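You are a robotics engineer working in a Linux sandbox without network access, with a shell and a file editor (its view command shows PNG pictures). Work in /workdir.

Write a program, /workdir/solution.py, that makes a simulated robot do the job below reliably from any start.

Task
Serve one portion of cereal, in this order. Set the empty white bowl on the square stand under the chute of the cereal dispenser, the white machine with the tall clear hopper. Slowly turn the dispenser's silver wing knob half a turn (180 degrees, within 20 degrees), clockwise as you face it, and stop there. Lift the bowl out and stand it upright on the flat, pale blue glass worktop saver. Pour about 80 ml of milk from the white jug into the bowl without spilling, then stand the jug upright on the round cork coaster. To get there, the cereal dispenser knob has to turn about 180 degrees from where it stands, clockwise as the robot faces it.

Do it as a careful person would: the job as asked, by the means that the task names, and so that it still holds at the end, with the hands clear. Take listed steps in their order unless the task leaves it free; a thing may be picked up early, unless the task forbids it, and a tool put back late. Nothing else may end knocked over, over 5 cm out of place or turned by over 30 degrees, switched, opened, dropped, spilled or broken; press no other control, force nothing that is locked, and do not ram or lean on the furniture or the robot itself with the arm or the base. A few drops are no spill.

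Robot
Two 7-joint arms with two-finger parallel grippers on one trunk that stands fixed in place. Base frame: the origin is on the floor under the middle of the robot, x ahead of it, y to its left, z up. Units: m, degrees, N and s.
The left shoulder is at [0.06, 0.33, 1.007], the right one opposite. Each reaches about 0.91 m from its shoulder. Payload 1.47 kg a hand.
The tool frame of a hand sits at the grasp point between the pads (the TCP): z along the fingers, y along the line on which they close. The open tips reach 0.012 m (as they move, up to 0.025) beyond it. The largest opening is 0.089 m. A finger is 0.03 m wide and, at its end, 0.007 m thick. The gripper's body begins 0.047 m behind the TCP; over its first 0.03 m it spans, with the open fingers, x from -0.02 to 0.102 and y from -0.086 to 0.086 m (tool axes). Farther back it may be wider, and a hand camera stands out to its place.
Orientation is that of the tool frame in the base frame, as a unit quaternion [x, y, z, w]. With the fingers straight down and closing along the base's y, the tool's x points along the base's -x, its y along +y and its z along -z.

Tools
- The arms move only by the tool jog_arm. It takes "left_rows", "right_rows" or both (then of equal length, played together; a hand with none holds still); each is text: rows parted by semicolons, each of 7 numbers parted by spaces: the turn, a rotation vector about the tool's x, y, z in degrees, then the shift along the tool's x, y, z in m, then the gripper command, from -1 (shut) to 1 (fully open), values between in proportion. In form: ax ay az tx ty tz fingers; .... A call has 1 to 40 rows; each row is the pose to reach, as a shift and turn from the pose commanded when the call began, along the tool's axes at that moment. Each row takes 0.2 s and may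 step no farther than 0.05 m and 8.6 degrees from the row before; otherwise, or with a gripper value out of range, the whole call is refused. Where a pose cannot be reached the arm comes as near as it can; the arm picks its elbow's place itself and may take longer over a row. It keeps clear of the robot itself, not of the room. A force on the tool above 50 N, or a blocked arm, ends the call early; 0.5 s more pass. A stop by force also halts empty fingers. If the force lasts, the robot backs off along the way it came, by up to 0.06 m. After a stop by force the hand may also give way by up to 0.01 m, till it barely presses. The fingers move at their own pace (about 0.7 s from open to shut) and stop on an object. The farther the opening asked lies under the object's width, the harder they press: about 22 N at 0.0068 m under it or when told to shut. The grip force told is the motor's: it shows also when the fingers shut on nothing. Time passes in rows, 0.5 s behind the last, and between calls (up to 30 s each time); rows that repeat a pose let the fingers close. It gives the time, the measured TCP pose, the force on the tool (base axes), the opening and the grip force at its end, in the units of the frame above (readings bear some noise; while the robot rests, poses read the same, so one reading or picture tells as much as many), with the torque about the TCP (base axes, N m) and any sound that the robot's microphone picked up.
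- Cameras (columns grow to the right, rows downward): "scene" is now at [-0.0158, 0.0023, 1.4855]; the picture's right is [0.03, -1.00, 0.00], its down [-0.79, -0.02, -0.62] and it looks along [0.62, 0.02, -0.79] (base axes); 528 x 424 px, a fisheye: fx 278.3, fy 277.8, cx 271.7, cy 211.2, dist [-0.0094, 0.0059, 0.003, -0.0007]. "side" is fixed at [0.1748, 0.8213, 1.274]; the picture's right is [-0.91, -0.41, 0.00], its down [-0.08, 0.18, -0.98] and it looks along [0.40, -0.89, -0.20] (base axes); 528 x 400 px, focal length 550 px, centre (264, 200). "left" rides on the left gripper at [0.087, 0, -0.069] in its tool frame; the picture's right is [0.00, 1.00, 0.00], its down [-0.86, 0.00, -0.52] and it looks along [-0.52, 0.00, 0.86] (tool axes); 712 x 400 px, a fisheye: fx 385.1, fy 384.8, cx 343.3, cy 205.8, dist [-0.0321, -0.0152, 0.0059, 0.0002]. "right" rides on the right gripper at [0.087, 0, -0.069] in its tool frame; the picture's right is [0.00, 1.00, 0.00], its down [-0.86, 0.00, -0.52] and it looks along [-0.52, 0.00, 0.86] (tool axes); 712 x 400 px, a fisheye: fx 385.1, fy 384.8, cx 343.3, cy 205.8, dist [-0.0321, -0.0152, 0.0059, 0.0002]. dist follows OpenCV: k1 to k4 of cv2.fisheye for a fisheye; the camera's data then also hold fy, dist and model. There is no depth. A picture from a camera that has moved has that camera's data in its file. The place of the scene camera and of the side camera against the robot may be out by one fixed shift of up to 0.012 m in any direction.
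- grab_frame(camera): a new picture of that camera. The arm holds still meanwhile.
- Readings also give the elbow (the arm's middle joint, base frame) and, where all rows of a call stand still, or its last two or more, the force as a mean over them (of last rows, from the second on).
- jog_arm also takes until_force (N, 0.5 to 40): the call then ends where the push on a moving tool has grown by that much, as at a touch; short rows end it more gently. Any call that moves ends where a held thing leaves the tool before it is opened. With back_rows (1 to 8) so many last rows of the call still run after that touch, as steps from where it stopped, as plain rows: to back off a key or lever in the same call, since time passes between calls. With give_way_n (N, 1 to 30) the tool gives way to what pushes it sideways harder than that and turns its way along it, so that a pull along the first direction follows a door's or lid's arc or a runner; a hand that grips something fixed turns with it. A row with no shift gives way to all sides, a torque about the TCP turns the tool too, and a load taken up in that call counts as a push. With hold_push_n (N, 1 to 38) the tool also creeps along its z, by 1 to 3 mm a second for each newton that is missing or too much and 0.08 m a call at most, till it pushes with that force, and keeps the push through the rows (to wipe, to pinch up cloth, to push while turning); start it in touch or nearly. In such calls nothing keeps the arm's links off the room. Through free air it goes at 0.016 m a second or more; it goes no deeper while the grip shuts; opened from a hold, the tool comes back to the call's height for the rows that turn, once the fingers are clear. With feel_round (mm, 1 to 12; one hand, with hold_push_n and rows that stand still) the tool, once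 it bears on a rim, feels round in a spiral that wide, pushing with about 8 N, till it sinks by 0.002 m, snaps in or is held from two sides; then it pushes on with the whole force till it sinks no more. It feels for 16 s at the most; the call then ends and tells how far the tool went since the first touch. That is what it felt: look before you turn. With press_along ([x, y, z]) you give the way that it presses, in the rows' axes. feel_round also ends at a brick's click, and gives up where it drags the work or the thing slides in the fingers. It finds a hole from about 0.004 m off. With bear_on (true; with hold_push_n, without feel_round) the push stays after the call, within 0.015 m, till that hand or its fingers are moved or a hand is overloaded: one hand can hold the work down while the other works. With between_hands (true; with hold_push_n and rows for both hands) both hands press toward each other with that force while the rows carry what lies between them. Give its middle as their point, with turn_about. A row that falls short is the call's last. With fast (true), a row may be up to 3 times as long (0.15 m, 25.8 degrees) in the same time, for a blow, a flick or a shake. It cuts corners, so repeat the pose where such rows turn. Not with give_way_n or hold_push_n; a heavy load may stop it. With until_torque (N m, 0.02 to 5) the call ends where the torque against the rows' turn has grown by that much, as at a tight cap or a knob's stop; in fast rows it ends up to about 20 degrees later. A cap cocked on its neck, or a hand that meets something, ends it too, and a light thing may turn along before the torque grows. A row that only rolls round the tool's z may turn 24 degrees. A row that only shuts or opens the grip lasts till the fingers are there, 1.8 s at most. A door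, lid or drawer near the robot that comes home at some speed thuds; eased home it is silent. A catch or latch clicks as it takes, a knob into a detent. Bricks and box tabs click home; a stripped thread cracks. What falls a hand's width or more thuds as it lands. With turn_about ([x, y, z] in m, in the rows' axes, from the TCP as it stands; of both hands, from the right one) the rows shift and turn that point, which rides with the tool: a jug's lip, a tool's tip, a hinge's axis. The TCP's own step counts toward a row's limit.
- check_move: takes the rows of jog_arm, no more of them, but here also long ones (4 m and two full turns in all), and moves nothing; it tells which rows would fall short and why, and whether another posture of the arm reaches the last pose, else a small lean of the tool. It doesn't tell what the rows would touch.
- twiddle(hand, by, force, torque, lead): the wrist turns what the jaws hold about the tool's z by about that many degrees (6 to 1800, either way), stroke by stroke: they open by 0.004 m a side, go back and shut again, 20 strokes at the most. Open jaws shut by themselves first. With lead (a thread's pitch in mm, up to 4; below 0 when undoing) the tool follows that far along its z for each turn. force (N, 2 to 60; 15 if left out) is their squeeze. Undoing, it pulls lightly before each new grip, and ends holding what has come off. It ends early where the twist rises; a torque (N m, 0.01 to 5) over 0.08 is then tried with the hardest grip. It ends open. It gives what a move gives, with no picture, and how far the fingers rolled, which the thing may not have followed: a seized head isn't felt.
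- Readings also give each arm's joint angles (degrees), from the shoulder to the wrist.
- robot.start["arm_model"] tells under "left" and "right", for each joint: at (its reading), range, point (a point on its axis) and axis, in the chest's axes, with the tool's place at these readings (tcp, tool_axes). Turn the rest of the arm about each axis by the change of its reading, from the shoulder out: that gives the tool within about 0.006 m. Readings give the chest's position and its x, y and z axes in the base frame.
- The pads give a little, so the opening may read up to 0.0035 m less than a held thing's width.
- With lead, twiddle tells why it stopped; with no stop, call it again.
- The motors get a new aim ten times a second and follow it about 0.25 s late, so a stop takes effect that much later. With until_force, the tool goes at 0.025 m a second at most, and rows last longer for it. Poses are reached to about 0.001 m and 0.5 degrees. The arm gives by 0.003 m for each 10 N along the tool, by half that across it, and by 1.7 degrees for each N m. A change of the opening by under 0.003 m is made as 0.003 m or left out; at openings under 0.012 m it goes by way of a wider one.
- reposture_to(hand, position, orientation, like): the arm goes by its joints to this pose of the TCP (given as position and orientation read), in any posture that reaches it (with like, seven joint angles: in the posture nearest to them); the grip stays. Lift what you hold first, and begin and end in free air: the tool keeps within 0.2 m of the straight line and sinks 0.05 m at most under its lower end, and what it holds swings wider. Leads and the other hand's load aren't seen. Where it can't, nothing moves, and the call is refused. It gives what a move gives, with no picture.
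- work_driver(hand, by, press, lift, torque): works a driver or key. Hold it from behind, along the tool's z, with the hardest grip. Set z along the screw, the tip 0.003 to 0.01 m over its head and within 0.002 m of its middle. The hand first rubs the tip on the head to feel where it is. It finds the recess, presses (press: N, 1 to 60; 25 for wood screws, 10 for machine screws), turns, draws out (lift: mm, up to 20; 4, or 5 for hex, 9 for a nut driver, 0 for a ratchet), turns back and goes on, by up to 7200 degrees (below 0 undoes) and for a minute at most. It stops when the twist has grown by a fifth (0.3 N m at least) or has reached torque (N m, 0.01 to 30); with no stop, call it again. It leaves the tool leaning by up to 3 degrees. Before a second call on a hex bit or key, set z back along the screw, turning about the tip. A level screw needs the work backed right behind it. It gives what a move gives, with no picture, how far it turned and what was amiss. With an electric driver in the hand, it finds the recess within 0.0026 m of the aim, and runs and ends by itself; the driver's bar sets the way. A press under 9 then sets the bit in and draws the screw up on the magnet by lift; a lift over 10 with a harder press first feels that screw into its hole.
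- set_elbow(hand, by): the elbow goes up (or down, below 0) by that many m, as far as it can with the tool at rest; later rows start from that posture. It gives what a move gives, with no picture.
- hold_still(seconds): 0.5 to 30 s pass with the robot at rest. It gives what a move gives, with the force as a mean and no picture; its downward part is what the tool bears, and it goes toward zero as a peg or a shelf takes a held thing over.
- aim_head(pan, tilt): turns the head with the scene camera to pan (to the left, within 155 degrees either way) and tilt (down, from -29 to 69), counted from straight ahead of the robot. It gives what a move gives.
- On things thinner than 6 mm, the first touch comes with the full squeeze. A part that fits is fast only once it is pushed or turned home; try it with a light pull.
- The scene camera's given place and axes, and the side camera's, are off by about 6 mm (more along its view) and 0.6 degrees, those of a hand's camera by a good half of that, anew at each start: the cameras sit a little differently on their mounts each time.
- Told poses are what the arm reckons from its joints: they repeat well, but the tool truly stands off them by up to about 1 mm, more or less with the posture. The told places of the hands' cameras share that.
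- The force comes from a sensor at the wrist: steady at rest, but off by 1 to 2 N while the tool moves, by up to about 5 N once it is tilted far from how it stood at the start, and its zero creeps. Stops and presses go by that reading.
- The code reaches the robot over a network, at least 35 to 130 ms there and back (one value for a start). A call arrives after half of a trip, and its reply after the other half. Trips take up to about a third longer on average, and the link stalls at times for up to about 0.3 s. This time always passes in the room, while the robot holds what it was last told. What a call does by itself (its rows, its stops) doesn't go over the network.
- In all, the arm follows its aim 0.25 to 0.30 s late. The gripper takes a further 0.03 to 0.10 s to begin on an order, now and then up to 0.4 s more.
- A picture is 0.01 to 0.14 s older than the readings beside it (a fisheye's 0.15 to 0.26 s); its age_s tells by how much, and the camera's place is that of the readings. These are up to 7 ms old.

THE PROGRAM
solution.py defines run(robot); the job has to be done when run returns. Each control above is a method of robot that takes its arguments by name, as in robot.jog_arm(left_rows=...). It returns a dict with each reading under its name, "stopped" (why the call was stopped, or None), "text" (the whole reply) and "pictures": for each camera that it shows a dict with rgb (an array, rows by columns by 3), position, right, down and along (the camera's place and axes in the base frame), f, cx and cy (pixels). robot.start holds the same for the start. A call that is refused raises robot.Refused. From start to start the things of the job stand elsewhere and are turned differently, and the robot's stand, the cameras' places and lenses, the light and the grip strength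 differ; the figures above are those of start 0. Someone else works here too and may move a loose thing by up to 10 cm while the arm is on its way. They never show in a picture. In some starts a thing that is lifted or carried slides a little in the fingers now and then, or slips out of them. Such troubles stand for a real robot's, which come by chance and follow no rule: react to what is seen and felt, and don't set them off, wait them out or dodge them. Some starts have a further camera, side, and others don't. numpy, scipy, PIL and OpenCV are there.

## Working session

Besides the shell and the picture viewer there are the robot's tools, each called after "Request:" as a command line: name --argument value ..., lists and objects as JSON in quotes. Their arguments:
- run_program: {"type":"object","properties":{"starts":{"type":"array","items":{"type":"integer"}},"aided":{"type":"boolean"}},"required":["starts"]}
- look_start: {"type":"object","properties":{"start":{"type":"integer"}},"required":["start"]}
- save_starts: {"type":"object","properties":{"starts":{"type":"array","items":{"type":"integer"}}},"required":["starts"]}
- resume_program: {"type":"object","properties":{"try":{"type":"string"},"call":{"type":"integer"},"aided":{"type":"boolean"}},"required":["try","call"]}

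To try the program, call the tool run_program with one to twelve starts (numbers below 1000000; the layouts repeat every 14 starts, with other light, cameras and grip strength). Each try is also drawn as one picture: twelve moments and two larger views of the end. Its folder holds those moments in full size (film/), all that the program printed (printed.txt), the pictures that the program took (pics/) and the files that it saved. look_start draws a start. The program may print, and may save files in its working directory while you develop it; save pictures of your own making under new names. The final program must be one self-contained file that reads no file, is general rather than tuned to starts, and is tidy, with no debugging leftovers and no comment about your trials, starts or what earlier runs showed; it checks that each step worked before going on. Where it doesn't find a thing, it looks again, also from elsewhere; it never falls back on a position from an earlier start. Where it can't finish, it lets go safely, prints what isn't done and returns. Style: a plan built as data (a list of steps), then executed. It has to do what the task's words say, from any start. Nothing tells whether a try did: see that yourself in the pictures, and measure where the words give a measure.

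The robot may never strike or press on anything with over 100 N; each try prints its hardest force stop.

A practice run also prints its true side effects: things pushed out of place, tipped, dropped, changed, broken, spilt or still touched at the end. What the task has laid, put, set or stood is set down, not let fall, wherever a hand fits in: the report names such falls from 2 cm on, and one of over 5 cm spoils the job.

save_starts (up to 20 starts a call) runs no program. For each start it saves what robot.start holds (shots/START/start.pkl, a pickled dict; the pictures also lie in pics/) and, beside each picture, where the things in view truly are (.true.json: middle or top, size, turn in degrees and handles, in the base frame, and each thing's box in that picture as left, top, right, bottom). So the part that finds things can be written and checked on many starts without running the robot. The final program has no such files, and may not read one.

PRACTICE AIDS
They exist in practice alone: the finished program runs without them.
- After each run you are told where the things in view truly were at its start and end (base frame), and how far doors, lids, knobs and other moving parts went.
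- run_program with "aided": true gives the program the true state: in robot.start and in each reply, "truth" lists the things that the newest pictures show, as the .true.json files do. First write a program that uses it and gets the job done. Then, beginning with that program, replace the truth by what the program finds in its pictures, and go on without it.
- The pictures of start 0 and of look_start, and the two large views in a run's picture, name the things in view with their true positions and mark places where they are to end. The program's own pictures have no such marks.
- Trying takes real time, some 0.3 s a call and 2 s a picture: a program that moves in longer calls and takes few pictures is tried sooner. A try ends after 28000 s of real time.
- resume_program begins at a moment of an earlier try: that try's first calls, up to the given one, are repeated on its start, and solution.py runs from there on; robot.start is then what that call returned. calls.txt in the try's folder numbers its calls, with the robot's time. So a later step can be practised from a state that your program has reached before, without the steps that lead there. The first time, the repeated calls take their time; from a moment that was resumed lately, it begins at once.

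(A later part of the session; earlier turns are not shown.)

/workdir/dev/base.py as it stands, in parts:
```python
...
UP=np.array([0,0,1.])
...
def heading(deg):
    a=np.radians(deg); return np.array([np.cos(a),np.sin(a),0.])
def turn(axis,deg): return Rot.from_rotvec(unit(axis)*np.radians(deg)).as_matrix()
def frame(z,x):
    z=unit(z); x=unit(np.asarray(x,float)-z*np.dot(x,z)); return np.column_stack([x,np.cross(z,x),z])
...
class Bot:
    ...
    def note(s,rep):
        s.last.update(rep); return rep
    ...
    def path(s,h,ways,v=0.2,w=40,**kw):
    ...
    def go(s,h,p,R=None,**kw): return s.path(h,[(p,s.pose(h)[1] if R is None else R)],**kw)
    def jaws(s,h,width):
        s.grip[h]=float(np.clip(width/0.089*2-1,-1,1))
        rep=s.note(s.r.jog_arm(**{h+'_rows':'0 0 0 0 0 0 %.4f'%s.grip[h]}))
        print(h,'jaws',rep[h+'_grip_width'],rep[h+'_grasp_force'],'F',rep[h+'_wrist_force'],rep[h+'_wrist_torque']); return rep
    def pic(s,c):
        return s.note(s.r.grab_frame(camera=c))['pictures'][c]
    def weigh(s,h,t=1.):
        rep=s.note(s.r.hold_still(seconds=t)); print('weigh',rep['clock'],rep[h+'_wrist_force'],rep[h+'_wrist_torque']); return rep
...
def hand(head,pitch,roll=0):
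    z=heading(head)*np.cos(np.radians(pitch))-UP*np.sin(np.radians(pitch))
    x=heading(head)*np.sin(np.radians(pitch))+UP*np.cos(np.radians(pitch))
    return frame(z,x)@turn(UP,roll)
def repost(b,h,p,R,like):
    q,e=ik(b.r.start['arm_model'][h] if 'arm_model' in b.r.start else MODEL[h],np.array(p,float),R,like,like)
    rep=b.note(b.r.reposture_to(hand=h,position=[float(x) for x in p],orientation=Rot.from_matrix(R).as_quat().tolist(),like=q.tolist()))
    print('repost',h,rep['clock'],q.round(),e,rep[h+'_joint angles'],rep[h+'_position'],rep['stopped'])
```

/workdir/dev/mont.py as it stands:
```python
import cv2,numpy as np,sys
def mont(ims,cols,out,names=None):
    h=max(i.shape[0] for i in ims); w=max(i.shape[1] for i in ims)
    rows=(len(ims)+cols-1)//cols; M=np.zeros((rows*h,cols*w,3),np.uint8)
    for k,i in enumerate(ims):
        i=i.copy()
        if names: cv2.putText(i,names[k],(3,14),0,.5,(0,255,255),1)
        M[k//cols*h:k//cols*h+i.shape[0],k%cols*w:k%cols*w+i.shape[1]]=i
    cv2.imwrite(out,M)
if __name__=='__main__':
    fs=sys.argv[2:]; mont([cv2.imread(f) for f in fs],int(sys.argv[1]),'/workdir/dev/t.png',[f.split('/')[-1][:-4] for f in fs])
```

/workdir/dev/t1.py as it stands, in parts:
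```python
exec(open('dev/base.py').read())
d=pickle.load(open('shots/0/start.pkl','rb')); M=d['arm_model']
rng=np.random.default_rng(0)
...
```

View /workdir/dev/t.png

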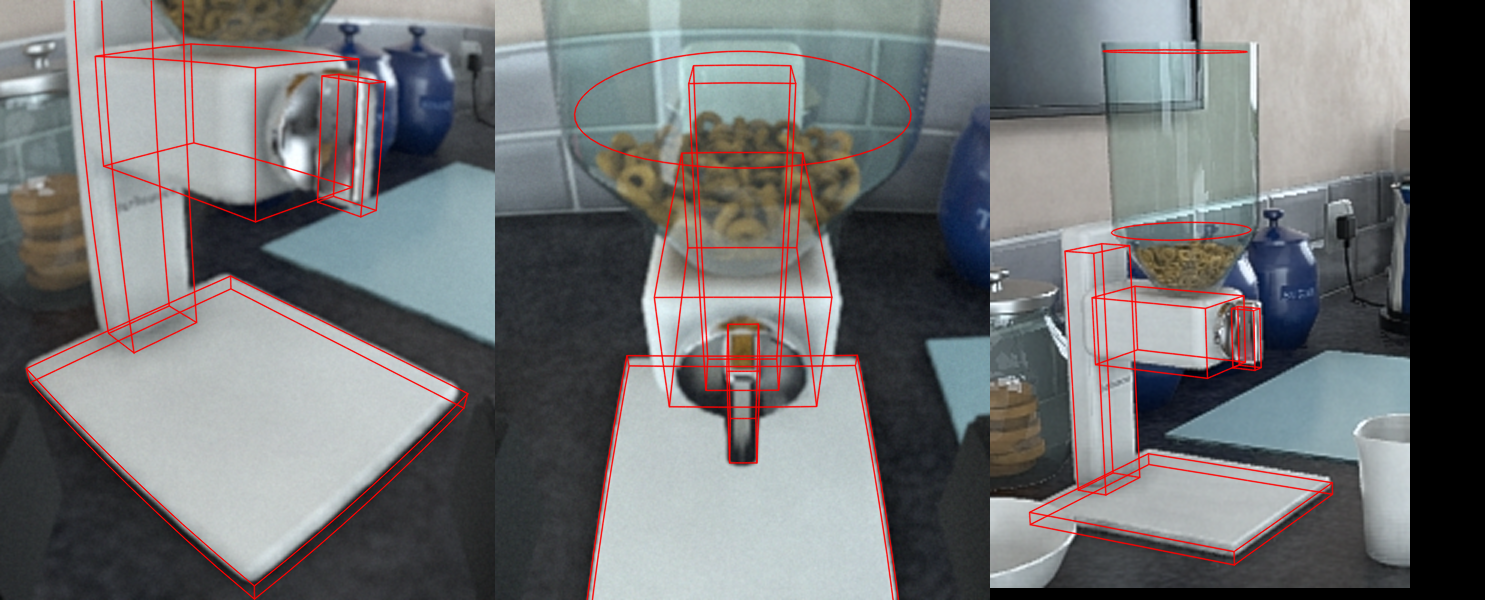

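```bash
cd /workdir; cat >> dev/base.py <<'E'
def bowl_grip(c,zfoot,az,lean=32,side=1,depth=0.008):
    o=heading(az); z=-(o*np.sin(np.radians(lean))+UP*np.cos(np.radians(lean)))
    rim=np.array([c[0],c[1],zfoot+0.057])+o*0.0735
    return rim+z*depth, frame(z,side*np.cross(UP,o))
def show(b,*names):
    for t in b.last.get('truth',[]):
        if any(n in t['name'] for n in names): print('   ',{k:v for k,v in t.items() if k not in('box','size','handles','axis','pivot','moves','shut_open')})
E
cat > dev/e3.py <<'E'
def run(robot):
    b=Bot(robot)
    b.note(robot.aim_head(pan=0,tilt=40))
    b.go('left',[0.35,0.4,1.25])
    J=np.array([.5063,.0345,.905+.076])
    R=hand(3,65)
    repost(b,'right',[.42,-.05,1.15],R,[50,0,0,90,0,70,40])
    b.go('right',J-R[:,2]*.08,R); b.pic('right')
    b.go('right',J,R,v=.06); b.pic('right'); print(b.weigh('right',3)['right_mean force'])
    b.jaws('right',0)
    b.go('right',J+UP*.018,v=.04); print(b.weigh('right',3)['right_mean force']); b.pic('right'); show(b,'jug')
    K=np.array([.62,-.47,.91+.076]); R2=hand(30,65)
    b.path('right',[([.52,-.1,J[2]+.018],R),(K+UP*.013,R2)],v=.1); b.pic('right'); show(b,'jug')
    b.go('right',K-UP*.01,until_force=3,v=.02); b.jaws('right',.089); b.pic('right'); show(b,'jug')
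    b.go('right',K-R2[:,2]*.1,v=.1); b.go('right',[.45,-.45,1.2])
    # bowl
    p,R=bowl_grip([.741,.258],.905,130)
    repost(b,'left',p-R[:,2]*.15,R,[20,20,0,90,30,70,-140]); b.pic('left')
    b.jaws('left',.035); b.go('left',p-R[:,2]*.06); b.pic('left')
    b.go('left',p,v=.05); b.pic('left'); b.weigh('left',2); b.jaws('left',0); b.pic('left'); show(b,'bowl')
    b.go('left',p+UP*.022,v=.04); b.weigh('left',2); b.pic('left'); b.pic('side'); show(b,'bowl')
    p1,R1=bowl_grip([.70,.17],.927,110); p2,R2=bowl_grip([.70,.02],.916,110)
    b.path('left',[(p1,R1),(p2+UP*.011,R2)],v=.08); b.pic('side'); show(b,'bowl')
    b.go('left',p2-UP*.01,until_force=3,v=.02); b.jaws('left',.03); b.pic('left'); show(b,'bowl')
    b.go('left',p2-R2[:,2]*.04,v=.05); b.go('left',p2-R2[:,2]*.04+heading(110)*.08); b.go('left',[.48,.2,1.12])
    # knob
    H=hand(0,0)
    repost(b,'left',[.5,.1,1.1],H,[20,14,19,116,-131,55,140])
    b.go('left',[.56,.02,1.064],H); b.pic('left'); b.jaws('left',.04)
    b.go('left',[.637,.02,1.064],H,v=.05); b.pic('left'); b.weigh('left'); b.jaws('left',0); b.pic('left')
    for k in range(1,5):
        b.go('left',[.637,.02,1.064],hand(0,0,45*k),w=15); b.pic('side'); show(b,'knob','bowl','cereal d')
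    b.jaws('left',.04); b.pic('left'); b.go('left',[.55,.02,1.064],v=.08); b.pic('left'); b.pic('scene'); print(b.last['truth'])
E
cat dev/base.py dev/e3.py > solution.py
```

```text
(no output)
```

Request:
run_program --starts '[0]' --aided true

```text
start 0: the program ran to its end; ended at 101 s after 63 calls; force stops 0; side effects: none; picture: runs/004_start0/film.png
truly, at the start (base frame, m): cereal bowl middle [0.741, 0.258, 0.933], turned -176.0 degrees; cereal dispenser stand top [0.705, 0.02, 0.916], turned -90.0 degrees; cereal dispenser knob middle [0.662, 0.02, 1.064], turned to 0.0 degrees (shut 0.0, open 360.0); glass worktop saver middle [0.71, -0.33, 0.907], turned -88.0 degrees; milk jug middle [0.523, 0.021, 0.955], turned -39.0 degrees; cork coaster middle [0.485, -0.222, 0.908], turned -111.0 degrees
truly, at the end (base frame, m): cereal bowl middle [0.698, 0.018, 0.945], turned 161.0 degrees; cereal dispenser stand top [0.705, 0.021, 0.916], turned -90.0 degrees; cereal dispenser knob middle [0.661, 0.021, 1.064], turned to 180.4 degrees (shut 0.0, open 360.0); glass worktop saver middle [0.71, -0.33, 0.907], turned -88.0 degrees; milk jug middle [0.64, -0.474, 0.96], turned -13.0 degrees; cork coaster middle [0.485, -0.222, 0.908], turned -111.0 degrees; cereal dispenser middle [0.72, 0.021, 1.1], turned -90.0 degrees; biscuit jar lid middle [0.92, 0.02, 1.078], turned -80.0 degrees; oat biscuit middle [0.917, 0.021, 0.97], turned -80.0 degrees; biscuit jar middle [0.92, 0.02, 0.985], turned -80.0 degrees; oat biscuit middle [0.922, 0.022, 0.981], turned -80.0 degrees; oat biscuit middle [0.916, 0.02, 0.948], turned -80.0 degrees; oat biscuit middle [0.924, 0.016, 0.959], turned -80.0 degrees; oat biscuit middle [0.917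, 0.016, 0.926], turned -80.0 degrees; oat biscuit middle [0.923, 0.023, 0.937], turned -80.0 degrees; oat biscuit middle [0.924, 0.021, 0.915], turned -80.0 degrees
truly, parts that move: cereal dispenser knob turns from 0 (shut) to 360 (open) degrees: 0 at the start, 0 to 180.4 on the way, 180.4 at the end; kettle switch turns from 0 (shut) to 14 (open) degrees: 0 at the start, 0 to 0 on the way, 0 at the end; kettle lid turns from 0 (shut) to 82 (open) degrees: -0 at the start, -0 to -0 on the way, -0 at the end
0.5521 0.021  1.0657] err 0.0029 0.4 q [35.0, 0.6, 12.2, 132.0, -121.5, 60.5, -39.3] F [1.1, -1.0, -0.1] [-0.01, -0.02, 0.15] w 0.0396
[{'name': 'cereal bowl', 'centre': [0.698, 0.018, 0.945], 'size': [0.15, 0.15, 0.057], 'yaw': 161.0, 'tilt': 0, 'foot_top_z': [0.917, 0.974]}, {'name': 'cereal dispenser stand', 'top': [0.705, 0.021, 0.916], 'size': [0.16, 0.16], 'yaw': -90.0}, {'name': 'cereal dispenser knob', 'centre': [0.661, 0.021, 1.064], 'handles': [[0.653, 0.021, 1.064]], 'moves': 'turns', 'axis': [1.0, -0.01, 0.0], 'pivot': [0.673, 0.021, 1.064], 'now': 180.4, 'shut_open': [0.0, 360.0]}, {'name': 'glass worktop saver', 'centre': [0.71, -0.33, 0.907], 'size': [0.4, 0.28, 0.005], 'yaw': -88.0, 'tilt': 0, 'foot_top_z': [0.905, 0.91]}, {'name': 'milk jug', 'centre': [0.64, -0.474, 0.96], 'size': [0.119, 0.076, 0.1], 'yaw': -13.0, 'tilt': 0, 'foot_top_z': [0.91, 1.01]}, {'name': 'cork coaster', 'centre': [0.485, -0.222, 0.908], 'size': [0.094, 0.094, 0.006], 'yaw': -111.0, 'tilt': 0, 'foot_top_z': [0.905, 0.911]}, {'name': 'cereal dispenser', 'centre': [0.72, 0.021, 1.1], 'size': [0.17, 0.2, 0.39], 'yaw': -90.0, 'tilt': 0, 'foot_top_z': [0.905, 1.295]}, {'name': 'biscuit jar lid', 'centre': [0.92, 0.02, 1.078], 'size': [0.112, 0.112, 0.039], 'yaw': -80.0, 'tilt':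 0, 'foot_top_z': [1.059, 1.098], 'handles': [[0.92, 0.02, 1.094]]}, {'name': 'oat biscuit', 'centre': [0.917, 0.021, 0.97], 'size': [0.062, 0.062, 0.011], 'yaw': -80.0, 'tilt': 0, 'foot_top_z': [0.965, 0.976]}, {'name': 'biscuit jar', 'centre': [0.92, 0.02, 0.985], 'size': [0.156, 0.156, 0.16], 'yaw': -80.0, 'tilt': 0, 'foot_top_z': [0.905, 1.065]}, {'name': 'oat biscuit', 'centre': [0.922, 0.022, 0.981], 'size': [0.062, 0.062, 0.011], 'yaw': -80.0, 'tilt': 0, 'foot_top_z': [0.976, 0.987]}, {'name': 'oat biscuit', 'centre': [0.916, 0.02, 0.948], 'size': [0.062, 0.062, 0.011], 'yaw': -80.0, 'tilt': 0, 'foot_top_z': [0.943, 0.954]}, {'name': 'oat biscuit', 'centre': [0.924, 0.016, 0.959], 'size': [0.062, 0.062, 0.011], 'yaw': -80.0, 'tilt': 0, 'foot_top_z': [0.954, 0.965]}, {'name': 'oat biscuit', 'centre': [0.917, 0.016, 0.926], 'size': [0.062, 0.062, 0.011], 'yaw': -80.0, 'tilt': 0, 'foot_top_z': [0.921, 0.932]}, {'name': 'oat biscuit', 'centre': [0.923, 0.023, 0.937], 'size': [0.062, 0.062, 0.011], 'yaw': -80.0, 'tilt': 0, 'foot_top_z': [0.932, 0.943]}, {'name': 'oat biscuit', 'centre': [0.924, 0.021, 0.915], 'size': [0.062, 0.062, 0.011], 'yaw': -80.0, 'tilt': 0, 'foot_top_z': [0.91, 0.921]}]
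```

```bash
cd /workdir/runs/004_start0; grep -v "^\[{" printed.txt | cut -c1-210 | sed 's/  */ /g'; ls pics/*.png | sed 's/pics.//' | tr '\n' ' '
```

```text
left t 3.1 at [0.3504 0.4 1.2497] err 0.0005 0.3 q [58.4, -36.2, -36.2, 89.5, -23.3, 118.9, -164.1] F [0.1, 0.3, 0.1] [-0.05, 0.02, 0.0] w 0.0888
repost right 7.7 [ 44. -19. 1. 113. -18. 67. 47.] 8.381432327118998e-05 [41.6, -19.0, 3.3, 113.6, -16.7, 67.0, 46.0] [0.4194, -0.0497, 1.1503] None
right t 9.3 at [0.4731 0.0318 1.0521] err 0.0018 0.2 q [41.0, -0.2, 6.1, 109.9, -21.2, 53.9, 54.2] F [0.3, 0.4, -0.2] [-0.05, 0.03, -0.05] w 0.0888
right t 11.5 at [0.5059 0.0337 0.9817] err 0.0011 0.3 q [39.2, 7.4, 4.8, 112.4, -24.4, 43.7, 56.3] F [0.4, 0.3, 0.1] [-0.04, 0.07, -0.02] w 0.0888
weigh 15.3 [0.3, 0.3, 0.0] [-0.04, 0.05, -0.02]
[0.34, 0.14, 0.05]
right jaws 0.0732 21.5 F [-0.4, 0.2, 0.1] [-0.02, 0.01, -0.02]
right t 18.4 at [0.5065 0.0342 0.9989] err 0.0004 0.0 q [39.1, 6.5, 5.1, 110.7, -23.3, 46.0, 54.8] F [0.3, 0.2, -3.6] [-0.01, 0.06, -0.03] w 0.0732
weigh 22.0 [0.4, 0.4, -3.5] [-0.03, 0.07, -0.04]
[0.26, 0.17, -3.52]
 {'name': 'milk jug', 'centre': [0.524, 0.02, 0.972], 'yaw': -39.0, 'tilt': 0, 'foot_top_z': [0.922, 1.023]}
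right t 28.3 at [ 0.6185 -0.4704 1.001 ] err 0.0025 0.2 q [20.6, 10.6, -43.7, 107.4, 33.9, 53.3, -69.2] F [0.4, 0.1, -3.5] [-0.03, 0.07, -0.03] w 0.0732
 {'name': 'milk jug', 'centre': [0.64, -0.475, 0.975], 'yaw': -13.0, 'tilt': 0, 'foot_top_z': [0.925, 1.025]}
STOP stopped in row 6 (right hand): the force on the tool changed by as much as was asked; the commanded pose now lies on the row's line, as far along as the tool got
right t 30.3 at [ 0.6184 -0.4697 0.9866] err 0.0107 0.1 q [20.1, 11.4, -43.0, 108.8, 35.3, 51.5, -70.5] F [0.1, -0.1, -2.0] [0.01, 0.02, 0.0] w 0.0732
right jaws 0.0888 0.1 F [0.2, 0.2, 0.1] [-0.04, 0.04, -0.02]
 {'name': 'milk jug', 'centre': [0.64, -0.474, 0.96], 'yaw': -13.0, 'tilt': 0, 'foot_top_z': [0.91, 1.01]}
right t 33.3 at [ 0.5828 -0.491 1.0758] err 0.0010 0.1 q [19.7, 1.3, -44.7, 104.1, 24.0, 61.9, -63.5] F [0.2, 0.3, -0.1] [-0.05, 0.03, -0.02] w 0.0888
right t 35.7 at [ 0.4495 -0.4497 1.2002] err 0.0006 0.0 q [15.8, -28.3, -30.9, 107.9, 3.0, 78.4, -44.1] F [0.3, 0.2, 0.1] [-0.02, 0.04, -0.01] w 0.0888
repost left 37.9 [ 0. 9. -15. 95. 34. 66. -166.] 6.807705740773038e-05 [-0.7, 9.2, -14.8, 95.0, 34.6, 65.7, -166.4] [0.6453, 0.3729, 1.0816] None
left jaws 0.0348 0.1 F [0.8, -0.6, 0.1] [0.08, 0.11, -0.01]
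left t 40.6 at [0.6763 0.3356 1.0061] err 0.0003 0.0 q [1.6, 15.5, -11.6, 98.8, 38.2, 54.7, -168.5] F [0.5, -0.3, 0.8] [0.07, 0.1, -0.01] w 0.0348
left t 42.6 at [0.6967 0.3106 0.9547] err 0.0007 0.0 q [2.6, 21.4, -9.1, 98.9, 41.1, 48.2, -170.1] F [0.5, -0.6, 0.5] [0.09, 0.09, 0.01] w 0.0348
weigh 45.4 [0.6, -0.5, 0.4] [0.07, 0.1, -0.01]
left jaws 0.0065 21.5 F [0.7, -0.7, 0.0] [0.22, 0.21, 0.0]
 {'name': 'cereal bowl', 'centre': [0.741, 0.256, 0.94], 'yaw': -177.0, 'tilt': 5, 'foot_top_z': [0.903, 0.976]}
left t 49.7 at [0.6958 0.3107 0.9765] err 0.0010 0.0 q [2.8, 19.9, -9.5, 97.5, 38.9, 50.4, -167.7] F [0.6, -0.3, -2.6] [0.16, 0.21, -0.02] w 0.0065
weigh 52.3 [0.6, -0.3, -2.3] [0.19, 0.21, -0.01]
 {'name': 'cereal bowl', 'centre': [0.739, 0.257, 0.961], 'yaw': -177.0, 'tilt': 5, 'foot_top_z': [0.925, 0.997]}
left t 56.2 at [0.6762 0.086 0.978 ] err 0.0012 0.3 q [1.4, 25.3, 16.3, 91.2, 26.0, 47.9, -159.6] F [0.8, -0.2, -2.1] [0.24, 0.17, -0.05] w 0.0067
 {'name': 'cereal bowl', 'centre': [0.698, 0.019, 0.963], 'yaw': 163.0, 'tilt': 5, 'foot_top_z': [0.926, 1.0]}
STOP stopped in row 6 (left hand): the force on the tool changed by as much as was asked; the commanded pose now lies on the row's line, as far along as the tool got
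left t 58.4 at [0.6763 0.0847 0.9632] err 0.0070 0.0 q [1.4, 26.2, 16.6, 92.3, 26.4, 46.0, -160.5] F [0.5, -0.1, -1.3] [0.21, 0.15, -0.04] w 0.0067
left jaws 0.0293 0.0 F [0.5, 2.0, -4.2] [0.04, 0.1, 0.0]
 {'name': 'cereal bowl', 'centre': [0.698, 0.016, 0.945], 'yaw': 162.0, 'tilt': 0, 'foot_top_z': [0.917, 0.974]}
left t 61.5 at [0.6689 0.1042 1.0015] err 0.0016 0.2 q [-0.8, 22.0, 16.6, 91.9, 26.5, 51.2, -160.3] F [0.6, -0.5, 0.0] [0.06, 0.08, -0.03] w 0.0304
left t 62.8 at [0.6422 0.1799 1.0007] err 0.0008 0.2 q [-8.4, 14.5, 15.6, 101.3, 31.4, 53.7, -170.1] F [0.4, -0.7, 0.3] [0.1, 0.06, -0.02] w 0.0304
left t 64.7 at [0.48 0.2007 1.1198] err 0.0007 0.1 q [-10.9, -20.3, 11.3, 119.3, 36.0, 71.9, -168.6] F [0.5, -0.4, -0.4] [0.02, 0.05, -0.02] w 0.0304
repost left 71.6 [ 24. -22. 17. 147. -122. 48. 141.] 9.378361926184789e-05 [24.0, -22.0, 17.0, 147.1, -121.5, 48.5, 140.9] [0.5002, 0.0996, 1.0998] None
left t 73.7 at [0.5601 0.0212 1.0653] err 0.0018 0.3 q [25.0, 1.4, 21.2, 131.0, -122.9, 59.5, 141.1] F [1.0, -1.3, 0.3] [-0.02, 0.05, 0.2] w 0.0304
left jaws 0.0404 0.0 F [0.8, -1.3, 0.0] [-0.02, 0.01, 0.19]
left t 78.0 at [0.6372 0.0207 1.0646] err 0.0009 0.4 q [21.7, 11.8, 18.0, 118.8, -130.3, 55.6, 141.3] F [0.5, -1.3, 0.2] [-0.02, 0.04, 0.2] w 0.0404
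weigh 79.7 [0.8, -1.3, 0.0] [-0.02, 0.01, 0.2]
left jaws 0.012 21.8 F [0.4, -3.1, 0.1] [-0.05, -0.11, 0.2]
left t 84.8 at [0.6363 0.0189 1.064 ] err 0.0013 0.3 q [24.1, 11.8, 15.6, 118.6, -129.7, 55.1, 96.6] F [-0.2, -4.6, 0.2] [-0.01, 0.03, 0.05] w 0.012
 {'name': 'cereal bowl', 'centre': [0.698, 0.017, 0.945], 'yaw': 162.0, 'tilt': 0, 'foot_top_z': [0.917, 0.974]}
 {'name': 'cereal dispenser stand', 'top': [0.704, 0.02, 0.916], 'yaw': -90.0}
 {'name': 'cereal dispenser knob', 'centre': [0.661, 0.02, 1.064], 'now': 44.9}
 {'name': 'cereal dispenser', 'centre': [0.719, 0.02, 1.1], 'yaw': -90.0, 'tilt': 0, 'foot_top_z': [0.905, 1.295]}
left t 88.8 at [0.6363 0.0189 1.0638] err 0.0013 0.4 q [26.4, 11.6, 13.1, 118.5, -129.4, 54.5, 51.3] F [-1.5, -5.5, -0.1] [-0.03, 0.01, 0.06] w 0.012
 {'name': 'cereal bowl', 'centre': [0.698, 0.017, 0.945], 'yaw': 162.0, 'tilt': 0, 'foot_top_z': [0.917, 0.974]}
 {'name': 'cereal dispenser stand', 'top': [0.705, 0.02, 0.916], 'yaw': -90.0}
 {'name': 'cereal dispenser knob', 'centre': [0.661, 0.02, 1.064], 'now': 90.3}
 {'name': 'cereal dispenser', 'centre': [0.72, 0.02, 1.1], 'yaw': -90.0, 'tilt': 0, 'foot_top_z': [0.905, 1.295]}
left t 92.6 at [0.6367 0.0205 1.0634] err 0.0008 0.2 q [28.6, 11.5, 10.6, 118.6, -129.4, 54.2, 7.1] F [-1.3, -5.3, 0.0] [-0.04, -0.03, 0.06] w 0.012
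 {'name': 'cereal bowl', 'centre': [0.698, 0.018, 0.945], 'yaw': 161.0, 'tilt': 0, 'foot_top_z': [0.917, 0.974]}
 {'name': 'cereal dispenser stand', 'top': [0.705, 0.021, 0.916], 'yaw': -90.0}
 {'name': 'cereal dispenser knob', 'centre': [0.661, 0.021, 1.064], 'now': 135.0}
 {'name': 'cereal dispenser', 'centre': [0.72, 0.021, 1.1], 'yaw': -90.0, 'tilt': 0, 'foot_top_z': [0.905, 1.295]}
left t 96.7 at [0.6368 0.0208 1.0633] err 0.0011 0.3 q [31.0, 11.6, 8.2, 118.4, -128.9, 54.4, -38.2] F [-4.4, -2.8, 0.3] [-0.07, -0.09, -0.01] w 0.012
 {'name': 'cereal bowl', 'centre': [0.698, 0.018, 0.945], 'yaw': 161.0, 'tilt': 0, 'foot_top_z': [0.917, 0.974]}
 {'name': 'cereal dispenser stand', 'top': [0.705, 0.021, 0.916], 'yaw': -90.0}
 {'name': 'cereal dispenser knob', 'centre': [0.661, 0.021, 1.064], 'now': 180.3}
 {'name': 'cereal dispenser', 'centre': [0.72, 0.021, 1.1], 'yaw': -90.0, 'tilt': 0, 'foot_top_z': [0.905, 1.295]}
left jaws 0.0396 0.1 F [0.9, -1.2, -0.1] [-0.02, 0.0, 0.2]
left t 100.5 at [0.5521 0.021 1.0657] err 0.0029 0.4 q [35.0, 0.6, 12.2, 132.0, -121.5, 60.5, -39.3] F [1.1, -1.0, -0.1] [-0.01, -0.02, 0.15] w 0.0396
000_left.png 000_right.png 000_scene.png 000_side.png 006_right.png 008_right.png 015_right.png 018_right.png 021_right.png 026_left.png 030_left.png 032_left.png 036_left.png 040_left.png 041_side.png 043_side.png 047_left.png 055_left.png 059_left.png 062_left.png 065_side.png 067_side.png 070_side.png 072_side.png 075_left.png 077_left.png 078_scene.png 
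```

```bash
cd /workdir/runs/004_start0/pics; python3 /workdir/dev/mont.py 3 006_right.png 015_right.png 030_left.png 040_left.png 041_side.png 047_left.png 055_left.png 059_left.png 067_side.png 072_side.png 077_left.png 078_scene.png; python3 -c "
import cv2; i=cv2.imread('/workdir/dev/t.png'); cv2.imwrite('/workdir/dev/t.png',cv2.resize(i,None,fx=.7,fy=.7,interpolation=cv2.INTER_AREA))"
```

```text
(no output)
```

View /workdir/dev/t.png

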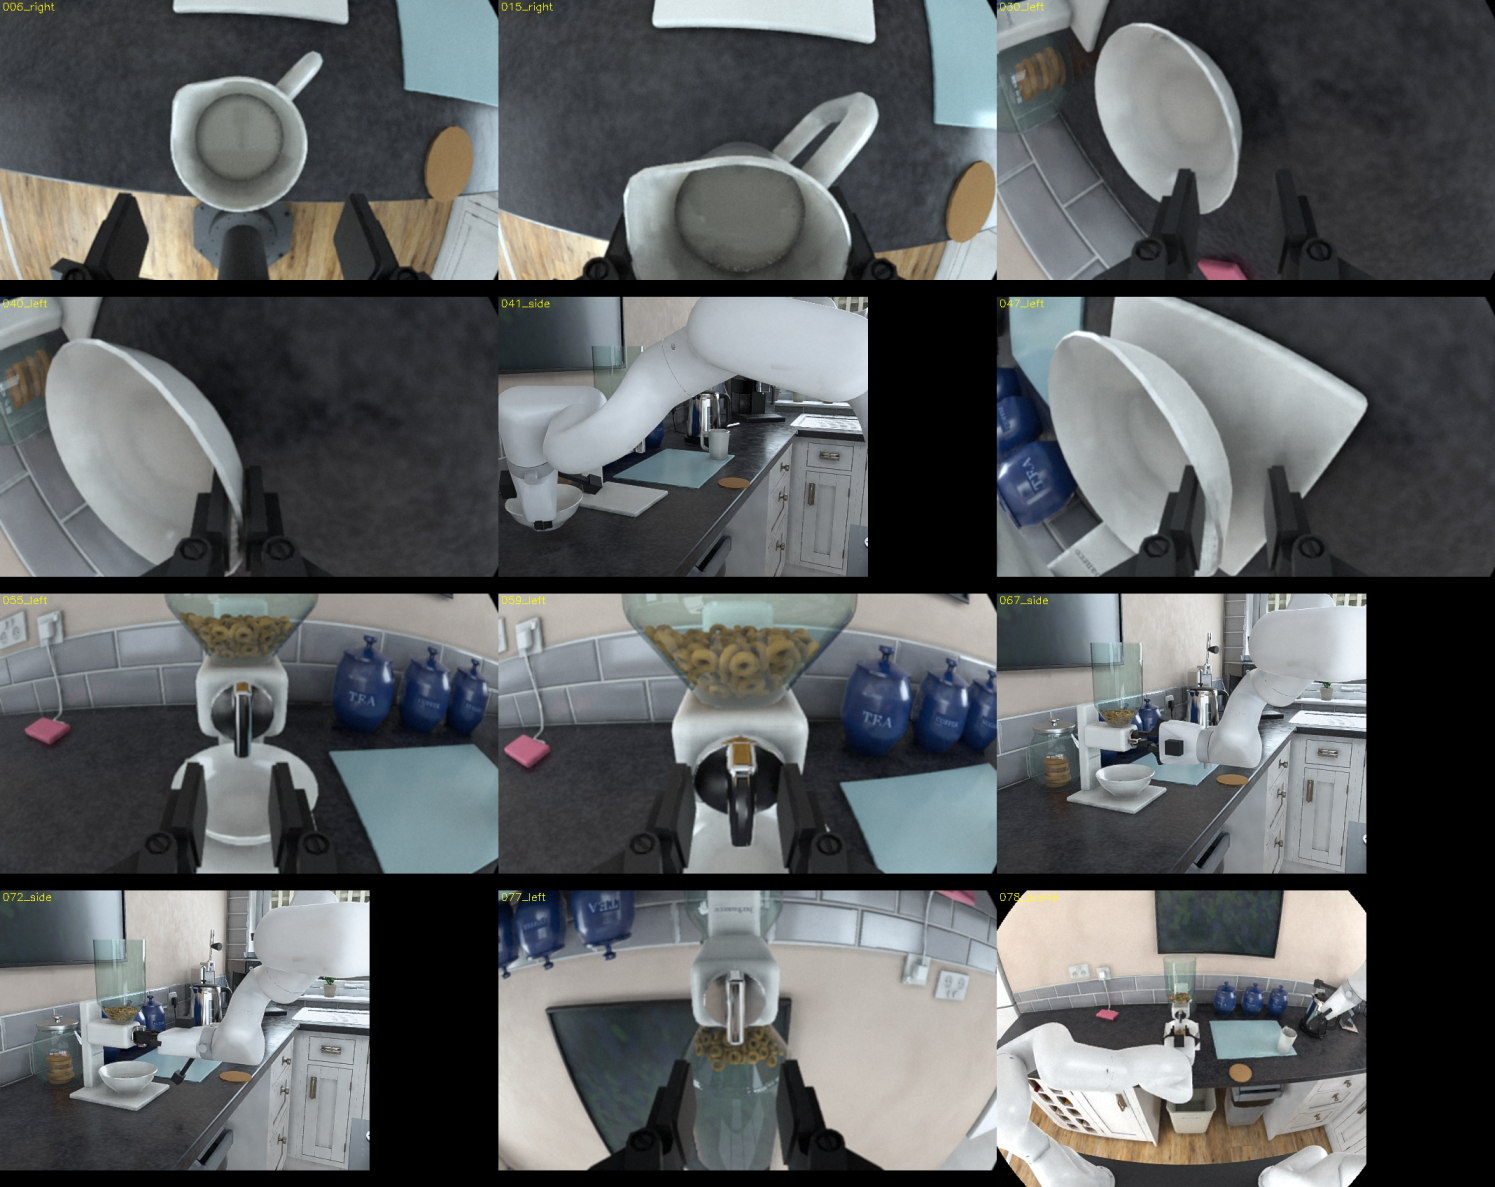

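```bash
cd /workdir; python3 - <<'E'
import pickle
d=pickle.load(open('shots/0/start.pkl','rb'))
open('dev/base.py','a').write('MODEL='+repr(d['arm_model'])+'\n')
E
cat > dev/e4.py <<'E'
def run(robot):
    b=Bot(robot)
    b.go('left',[.5,.2,1.15]); b.pic('scene')
    b.go('left',[.42,.3,1.2])
    p,R=bowl_grip([.698,.018],.916,-115,27,-1)
    repost(b,'right',[.55,-.2,1.15],R,[20,20,0,90,-30,70,-140])
    b.jaws('right',.03); b.go('right',p-R[:,2]*.05+heading(-115)*.05);b.go('right',p-R[:,2]*.05); b.pic('right')
    b.go('right',p,v=.05); b.weigh('right',2); b.jaws('right',0); 
    b.go('right',p+UP*.012,v=.04); b.weigh('right',2); b.pic('right'); show(b,'bowl')
    p1,R1=bowl_grip([.69,-.12],.928,-115,27,-1); p2,R2=bowl_grip([.69,-.30],.91,-160,27,-1)
    b.path('right',[(p1,R1),(p2+UP*.011,R2)],v=.08,w=20); b.pic('right'); show(b,'bowl')
    b.go('right',p2-UP*.01,until_force=2,v=.02); b.jaws('right',.025); 
    b.go('right',p2-R2[:,2]*.06,v=.05);b.pic('right'); show(b,'bowl'); b.go('right',[.5,-.38,1.15]); b.jaws('right',.089)
    # jug
    J=np.array([.64,-.474,.91+.055])-heading(-13)*.0215; R=hand(22,15); J-=heading(22)*.004
    repost(b,'right',[.48,-.5,1.12],R,[-14,-7,-22,143,94,47,-131])
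    b.go('right',J-R[:,2]*.09); b.pic('right')
    b.go('right',J,v=.05); b.pic('right'); print(b.weigh('right',3)['right_mean force']); b.jaws('right',0)
    b.go('right',J+UP*.015,v=.04); print(b.weigh('right',3)['right_mean force']); b.pic('right'); show(b,'jug')
    A=J+heading(22)*.004; lip=A+heading(77)*.045+UP*.045; off=R.T@(J-lip)
    def pose(L,tilt,head=90):
        Q=turn(heading(head+90),tilt)@turn(UP,head-77)@R; return np.array(L)+Q@off,Q
    b.go('right',J+UP*.06,v=.06)
    b.path('right',[pose([.69,-.38,1.07],0),pose([.69,-.34,1.05],20),pose([.69,-.325,1.03],35)],v=.06,w=15)
    print(b.weigh('right',3)['right_mean force']); b.pic('right'); b.pic('side'); print(b.last['truth'])
E
cat dev/base.py dev/e4.py > solution.py; tail -3 runs/004_start0/calls.txt
```

```text
61 100.5 s jog_arm
62 100.6 s grab_frame
63 100.7 s grab_frame
```

Request:
resume_program --try "004_start0" --call 63 --aided true

```text
start 0: the program ran to its end; ended at 162 s after 37 calls; force stops 0; side effects: milk jug is still touched; picture: runs/005_start0/film.png
truly, at the start (base frame, m): cereal bowl middle [0.741, 0.258, 0.933], turned -176.0 degrees; cereal dispenser stand top [0.705, 0.02, 0.916], turned -90.0 degrees; cereal dispenser knob middle [0.662, 0.02, 1.064], turned to 0.0 degrees (shut 0.0, open 360.0); glass worktop saver middle [0.71, -0.33, 0.907], turned -88.0 degrees; milk jug middle [0.523, 0.021, 0.955], turned -39.0 degrees; cork coaster middle [0.485, -0.222, 0.908], turned -111.0 degrees
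truly, at the end (base frame, m): cereal bowl middle [0.688, -0.301, 0.938], turned 116.0 degrees; cereal dispenser stand top [0.705, 0.023, 0.916], turned -91.0 degrees; cereal dispenser knob middle [0.662, 0.024, 1.064], turned to 180.4 degrees (shut 0.0, open 360.0); glass worktop saver middle [0.71, -0.33, 0.907], turned -88.0 degrees; milk jug middle [0.712, -0.391, 1.015], turned 0.0 degrees; cork coaster middle [0.485, -0.222, 0.908], turned -111.0 degrees; coffee canister lid middle [0.95, -0.385, 1.067], turned -90.0 degrees; coffee canister middle [0.95, -0.385, 0.977], turned -115.0 degrees; sugar canister lid middle [0.95, -0.55, 1.067], turned -90.0 degrees; sugar canister middle [0.95, -0.55, 0.977], turned -115.0 degrees; tea canister lid middle [0.95, -0.22, 1.067], turned -90.0 degrees; tea canister middle [0.95, -0.22, 0.977], turned -115.0 degrees; kettle switch middle [0.671, -0.73, 0.943], turned to 0.0 degrees (shut 0.0, open 14.0); kettle lid middle [0.779, -0.749, 1.12], turned to -0.0 degrees (shut 0.0, open 82.0); kettle base middle [0.781, -0.746, 0.916], turned -128.0 degrees; kettle middle [0.762, -0.771, 1.019], turned -128.0 degrees
truly, parts that move: cereal dispenser knob turns from 0 (shut) to 360 (open) degrees: 0 at the start, 0 to 180.4 on the way, 180.4 at the end; kettle switch turns from 0 (shut) to 14 (open) degrees: 0 at the start, 0 to 0 on the way, 0 at the end; kettle lid turns from 0 (shut) to 82 (open) degrees: -0 at the start, -0 to -0 on the way, -0 at the end; swing bin flap turns from -65 (shut) to 65 (open) degrees: 0 at the start, 0 to 0 on the way, 0 at the end
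0.91, 0.967]}, {'name': 'cereal dispenser stand', 'top': [0.705, 0.023, 0.916], 'size': [0.16, 0.16], 'yaw': -91.0}, {'name': 'cereal dispenser knob', 'centre': [0.662, 0.024, 1.064], 'handles': [[0.653, 0.024, 1.064]], 'moves': 'turns', 'axis': [1.0, -0.02, 0.0], 'pivot': [0.673, 0.024, 1.064], 'now': 180.4, 'shut_open': [0.0, 360.0]}, {'name': 'glass worktop saver', 'centre': [0.71, -0.33, 0.907], 'size': [0.4, 0.28, 0.005], 'yaw': -88.0, 'tilt': 0, 'foot_top_z': [0.905, 0.91]}, {'name': 'milk jug', 'centre': [0.712, -0.391, 1.015], 'size': [0.119, 0.076, 0.1], 'yaw': 0.0, 'tilt': 35, 'foot_top_z': [0.952, 1.078]}, {'name': 'cork coaster', 'centre': [0.485, -0.222, 0.908], 'size': [0.094, 0.094, 0.006], 'yaw': -111.0, 'tilt': 0, 'foot_top_z': [0.905, 0.911]}, {'name': 'coffee canister lid', 'centre': [0.95, -0.385, 1.067], 'size': [0.1, 0.1, 0.05], 'yaw': -90.0, 'tilt': 0, 'foot_top_z': [1.042, 1.092], 'handles': [[0.95, -0.385, 1.087]]}, {'name': 'coffee canister', 'centre': [0.95, -0.385, 0.977], 'size': [0.127, 0.127, 0.145], 'yaw': -115.0, 'tilt': 0, 'foot_top_z': [0.905, 1.05]}, {'name': 'sugar canister lid', 'centre': [0.95, -0.55, 1.067], 'size': [0.1, 0.1, 0.05], 'yaw': -90.0, 'tilt': 0, 'foot_top_z': [1.042, 1.092], 'handles': [[0.95, -0.55, 1.087]]}, {'name': 'sugar canister', 'centre': [0.95, -0.55, 0.977], 'size': [0.127, 0.127, 0.145], 'yaw': -115.0, 'tilt': 0, 'foot_top_z': [0.905, 1.05]}, {'name': 'tea canister lid', 'centre': [0.95, -0.22, 1.067], 'size': [0.1, 0.1, 0.05], 'yaw': -90.0, 'tilt': 0, 'foot_top_z': [1.042, 1.092], 'handles': [[0.95, -0.22, 1.087]]}, {'name': 'tea canister', 'centre': [0.95, -0.22, 0.977], 'size': [0.127, 0.127, 0.145], 'yaw': -115.0, 'tilt': 0, 'foot_top_z': [0.905, 1.05]}, {'name': 'kettle switch', 'centre': [0.671, -0.73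, 0.943], 'handles': [[0.666, -0.73, 0.947]], 'moves': 'turns', 'axis': [-0.14, -0.99, 0.0], 'pivot': [0.709, -0.736, 0.943], 'now': 0.0, 'shut_open': [0.0, 14.0]}, {'name': 'kettle lid', 'centre': [0.779, -0.749, 1.12], 'handles': [[0.789, -0.736, 1.143]], 'moves': 'turns', 'axis': [0.79, -0.62, 0.0], 'pivot': [0.743, -0.794, 1.12], 'now': -0.0, 'shut_open': [0.0, 82.0]}, {'name': 'kettle base', 'centre': [0.781, -0.746, 0.916], 'size': [0.179, 0.179, 0.023], 'yaw': -128.0, 'tilt': 0, 'foot_top_z': [0.905, 0.928]}, {'name': 'kettle', 'centre': [0.762, -0.771, 1.019], 'size': [0.219, 0.156, 0.196], 'yaw': -128.0, 'tilt': 0, 'foot_top_z': [0.921, 1.117], 'handles': [[0.704, -0.844, 1.034]]}]
```

```bash
cd /workdir/runs/005_start0; grep -v "^\[{" printed.txt | cut -c1-210 | sed 's/  */ /g'; tail -2 calls.txt; cd pics;  ls *.png | tr '\n' ' '; cat > /workdir/dev/m.sh <<'E'
#!/bin/bash
# usage: m.sh cols scale files
c=$1; s=$2; shift; shift
python3 /workdir/dev/mont.py $c "$@" && python3 -c "
import cv2; i=cv2.imread('/workdir/dev/t.png'); cv2.imwrite('/workdir/dev/t.png',cv2.resize(i,None,fx=$s,fy=$s,interpolation=cv2.INTER_AREA))"
E
chmod +x /workdir/dev/m.sh; /workdir/dev/m.sh 3 0.7 $(ls *.png | tail -10 | grep -v side)
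```

```text
left t 102.8 at [0.4996 0.2003 1.149 ] err 0.0011 0.3 q [25.4, -37.4, -1.9, 151.3, -132.1, 34.3, -43.8] F [0.8, -1.1, 0.1] [-0.02, 0.02, 0.18] w 0.0888
left t 104.4 at [0.42 0.3 1.2002] err 0.0002 0.2 q [10.5, -63.8, -11.7, 157.0, -129.8, 7.8, -60.6] F [0.4, -1.0, -0.1] [-0.01, -0.01, 0.16] w 0.0888
repost right 108.3 [ 17. -6. -11. 100. 23. 73. -154.] 0.00010376510916394678 [20.3, -6.0, -14.3, 100.2, 22.5, 72.5, -153.7] [0.5499, -0.1998, 1.1497] None
right jaws 0.0295 0.1 F [0.4, 0.5, -0.2] [-0.05, 0.05, 0.0]
right t 111.4 at [ 0.6388 -0.1114 1.0107] err 0.0011 0.0 q [22.9, 15.3, -9.5, 97.3, 29.2, 53.6, -155.8] F [0.4, 0.1, -0.1] [-0.02, 0.06, 0.01] w 0.0295
right t 112.4 at [ 0.659 -0.0656 1.0105] err 0.0003 0.2 q [24.8, 21.7, -7.9, 88.8, 28.0, 53.9, -150.7] F [0.2, 0.3, 0.0] [-0.06, 0.03, -0.01] w 0.0295
right t 114.3 at [ 0.6695 -0.0489 0.9679] err 0.0042 0.9 q [24.7, 26.1, -6.1, 89.5, 30.0, 48.1, -152.2] F [-0.8, -5.2, 2.5] [0.43, -0.04, 0.01] w 0.0295
weigh 116.9 [-0.4, -4.8, 2.2] [0.4, -0.03, 0.0]
right jaws 0.0065 21.7 F [-0.3, 1.4, 1.0] [0.05, 0.17, 0.04]
right t 119.5 at [ 0.6689 -0.0463 0.9773] err 0.0012 0.6 q [25.0, 26.0, -6.3, 87.9, 28.5, 50.1, -150.5] F [0.4, 0.1, -2.8] [-0.18, 0.12, 0.01] w 0.0065
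weigh 122.1 [0.4, 0.4, -2.6] [-0.22, 0.13, 0.01]
 {'name': 'cereal bowl', 'centre': [0.698, 0.016, 0.956], 'yaw': 161.0, 'tilt': 1, 'foot_top_z': [0.926, 0.986]}
right t 127.2 at [ 0.6244 -0.3239 0.9712] err 0.0003 0.5 q [13.6, 3.0, -15.2, 122.2, 21.1, 31.0, -127.5] F [0.1, 0.2, -2.7] [-0.09, 0.19, -0.01] w 0.0065
 {'name': 'cereal bowl', 'centre': [0.689, -0.3, 0.95], 'yaw': 117.0, 'tilt': 1, 'foot_top_z': [0.92, 0.98]}
STOP stopped in row 5 (right hand): the force on the tool changed by as much as was asked; the commanded pose now lies on the row's line, as far along as the tool got
right t 129.0 at [ 0.6239 -0.3238 0.9595] err 0.0096 0.6 q [13.6, 4.0, -15.0, 123.1, 21.9, 29.4, -127.9] F [0.4, 0.5, -1.8] [-0.09, 0.14, -0.05] w 0.0065
right jaws 0.0252 0.1 F [0.1, 0.5, 0.0] [-0.07, 0.02, -0.03]
right t 132.1 at [ 0.5983 -0.3331 1.0136] err 0.0005 0.0 q [12.6, -4.7, -15.4, 123.7, 15.3, 36.7, -123.1] F [0.1, 0.6, 0.1] [-0.09, 0.03, -0.04] w 0.0252
 {'name': 'cereal bowl', 'centre': [0.688, -0.301, 0.938], 'yaw': 116.0, 'tilt': 0, 'foot_top_z': [0.91, 0.967]}
right t 133.9 at [ 0.5006 -0.3798 1.1497] err 0.0007 0.2 q [8.1, -25.6, -16.4, 119.9, 6.3, 60.8, -119.9] F [0.1, 0.4, 0.2] [-0.07, 0.04, -0.02] w 0.0252
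right jaws 0.0888 0.0 F [0.3, 0.4, -0.1] [-0.06, 0.03, -0.03]
repost right 137.7 [ -20. -28. -21. 142. 79. 54. -111.] 8.34017373510318e-05 [-20.8, -27.8, -21.0, 142.1, 78.7, 53.9, -110.7] [0.4795, -0.5008, 1.12] None
right t 139.4 at [ 0.5352 -0.5025 0.9879] err 0.0009 0.1 q [-15.3, -4.1, -24.2, 140.7, 99.5, 58.5, -136.2] F [0.4, 0.5, 0.1] [-0.03, 0.02, -0.03] w 0.0888
right t 142.0 at [ 0.6156 -0.4705 0.966 ] err 0.0010 0.2 q [-10.3, 7.9, -18.9, 131.0, 111.6, 55.0, -139.1] F [0.7, 0.3, 0.0] [-0.02, 0.02, -0.01] w 0.0888
weigh 145.7 [0.6, 0.3, 0.2] [-0.03, 0.05, -0.01]
[0.53, 0.46, 0.14]
right jaws 0.072 22.1 F [0.5, 0.5, 0.2] [-0.04, 0.05, -0.06]
right t 148.5 at [ 0.6151 -0.4708 0.9786] err 0.0014 0.1 q [-10.0, 6.0, -18.8, 130.8, 110.2, 53.7, -137.1] F [0.6, 0.5, -3.4] [-0.04, 0.06, -0.02] w 0.072
weigh 152.1 [0.4, 0.6, -3.2] [-0.05, 0.07, -0.04]
[0.5, 0.4, -3.31]
 {'name': 'milk jug', 'centre': [0.64, -0.475, 0.973], 'yaw': -13.0, 'tilt': 0, 'foot_top_z': [0.923, 1.023]}
right t 153.7 at [ 0.6154 -0.4707 1.026 ] err 0.0010 0.0 q [-9.5, 0.6, -18.4, 129.6, 105.2, 50.0, -130.1] F [0.6, 0.0, -3.5] [0.0, 0.03, 0.03] w 0.072
right t 158.3 at [ 0.6873 -0.3891 1.0206] err 0.0008 0.2 q [2.8, 7.6, -12.2, 116.3, 87.1, 26.4, -136.1] F [0.7, 0.5, -3.2] [-0.03, 0.1, -0.02] w 0.072
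weigh 161.9 [0.8, 0.4, -3.5] [-0.02, 0.08, -0.01]
[0.59, 0.4, -3.35]
99 162.1 s grab_frame
100 162.2 s grab_frame
079_scene.png 081_scene.png 088_right.png 095_right.png 098_right.png 102_right.png 108_right.png 111_right.png 117_right.png 122_right.png 123_side.png 
```

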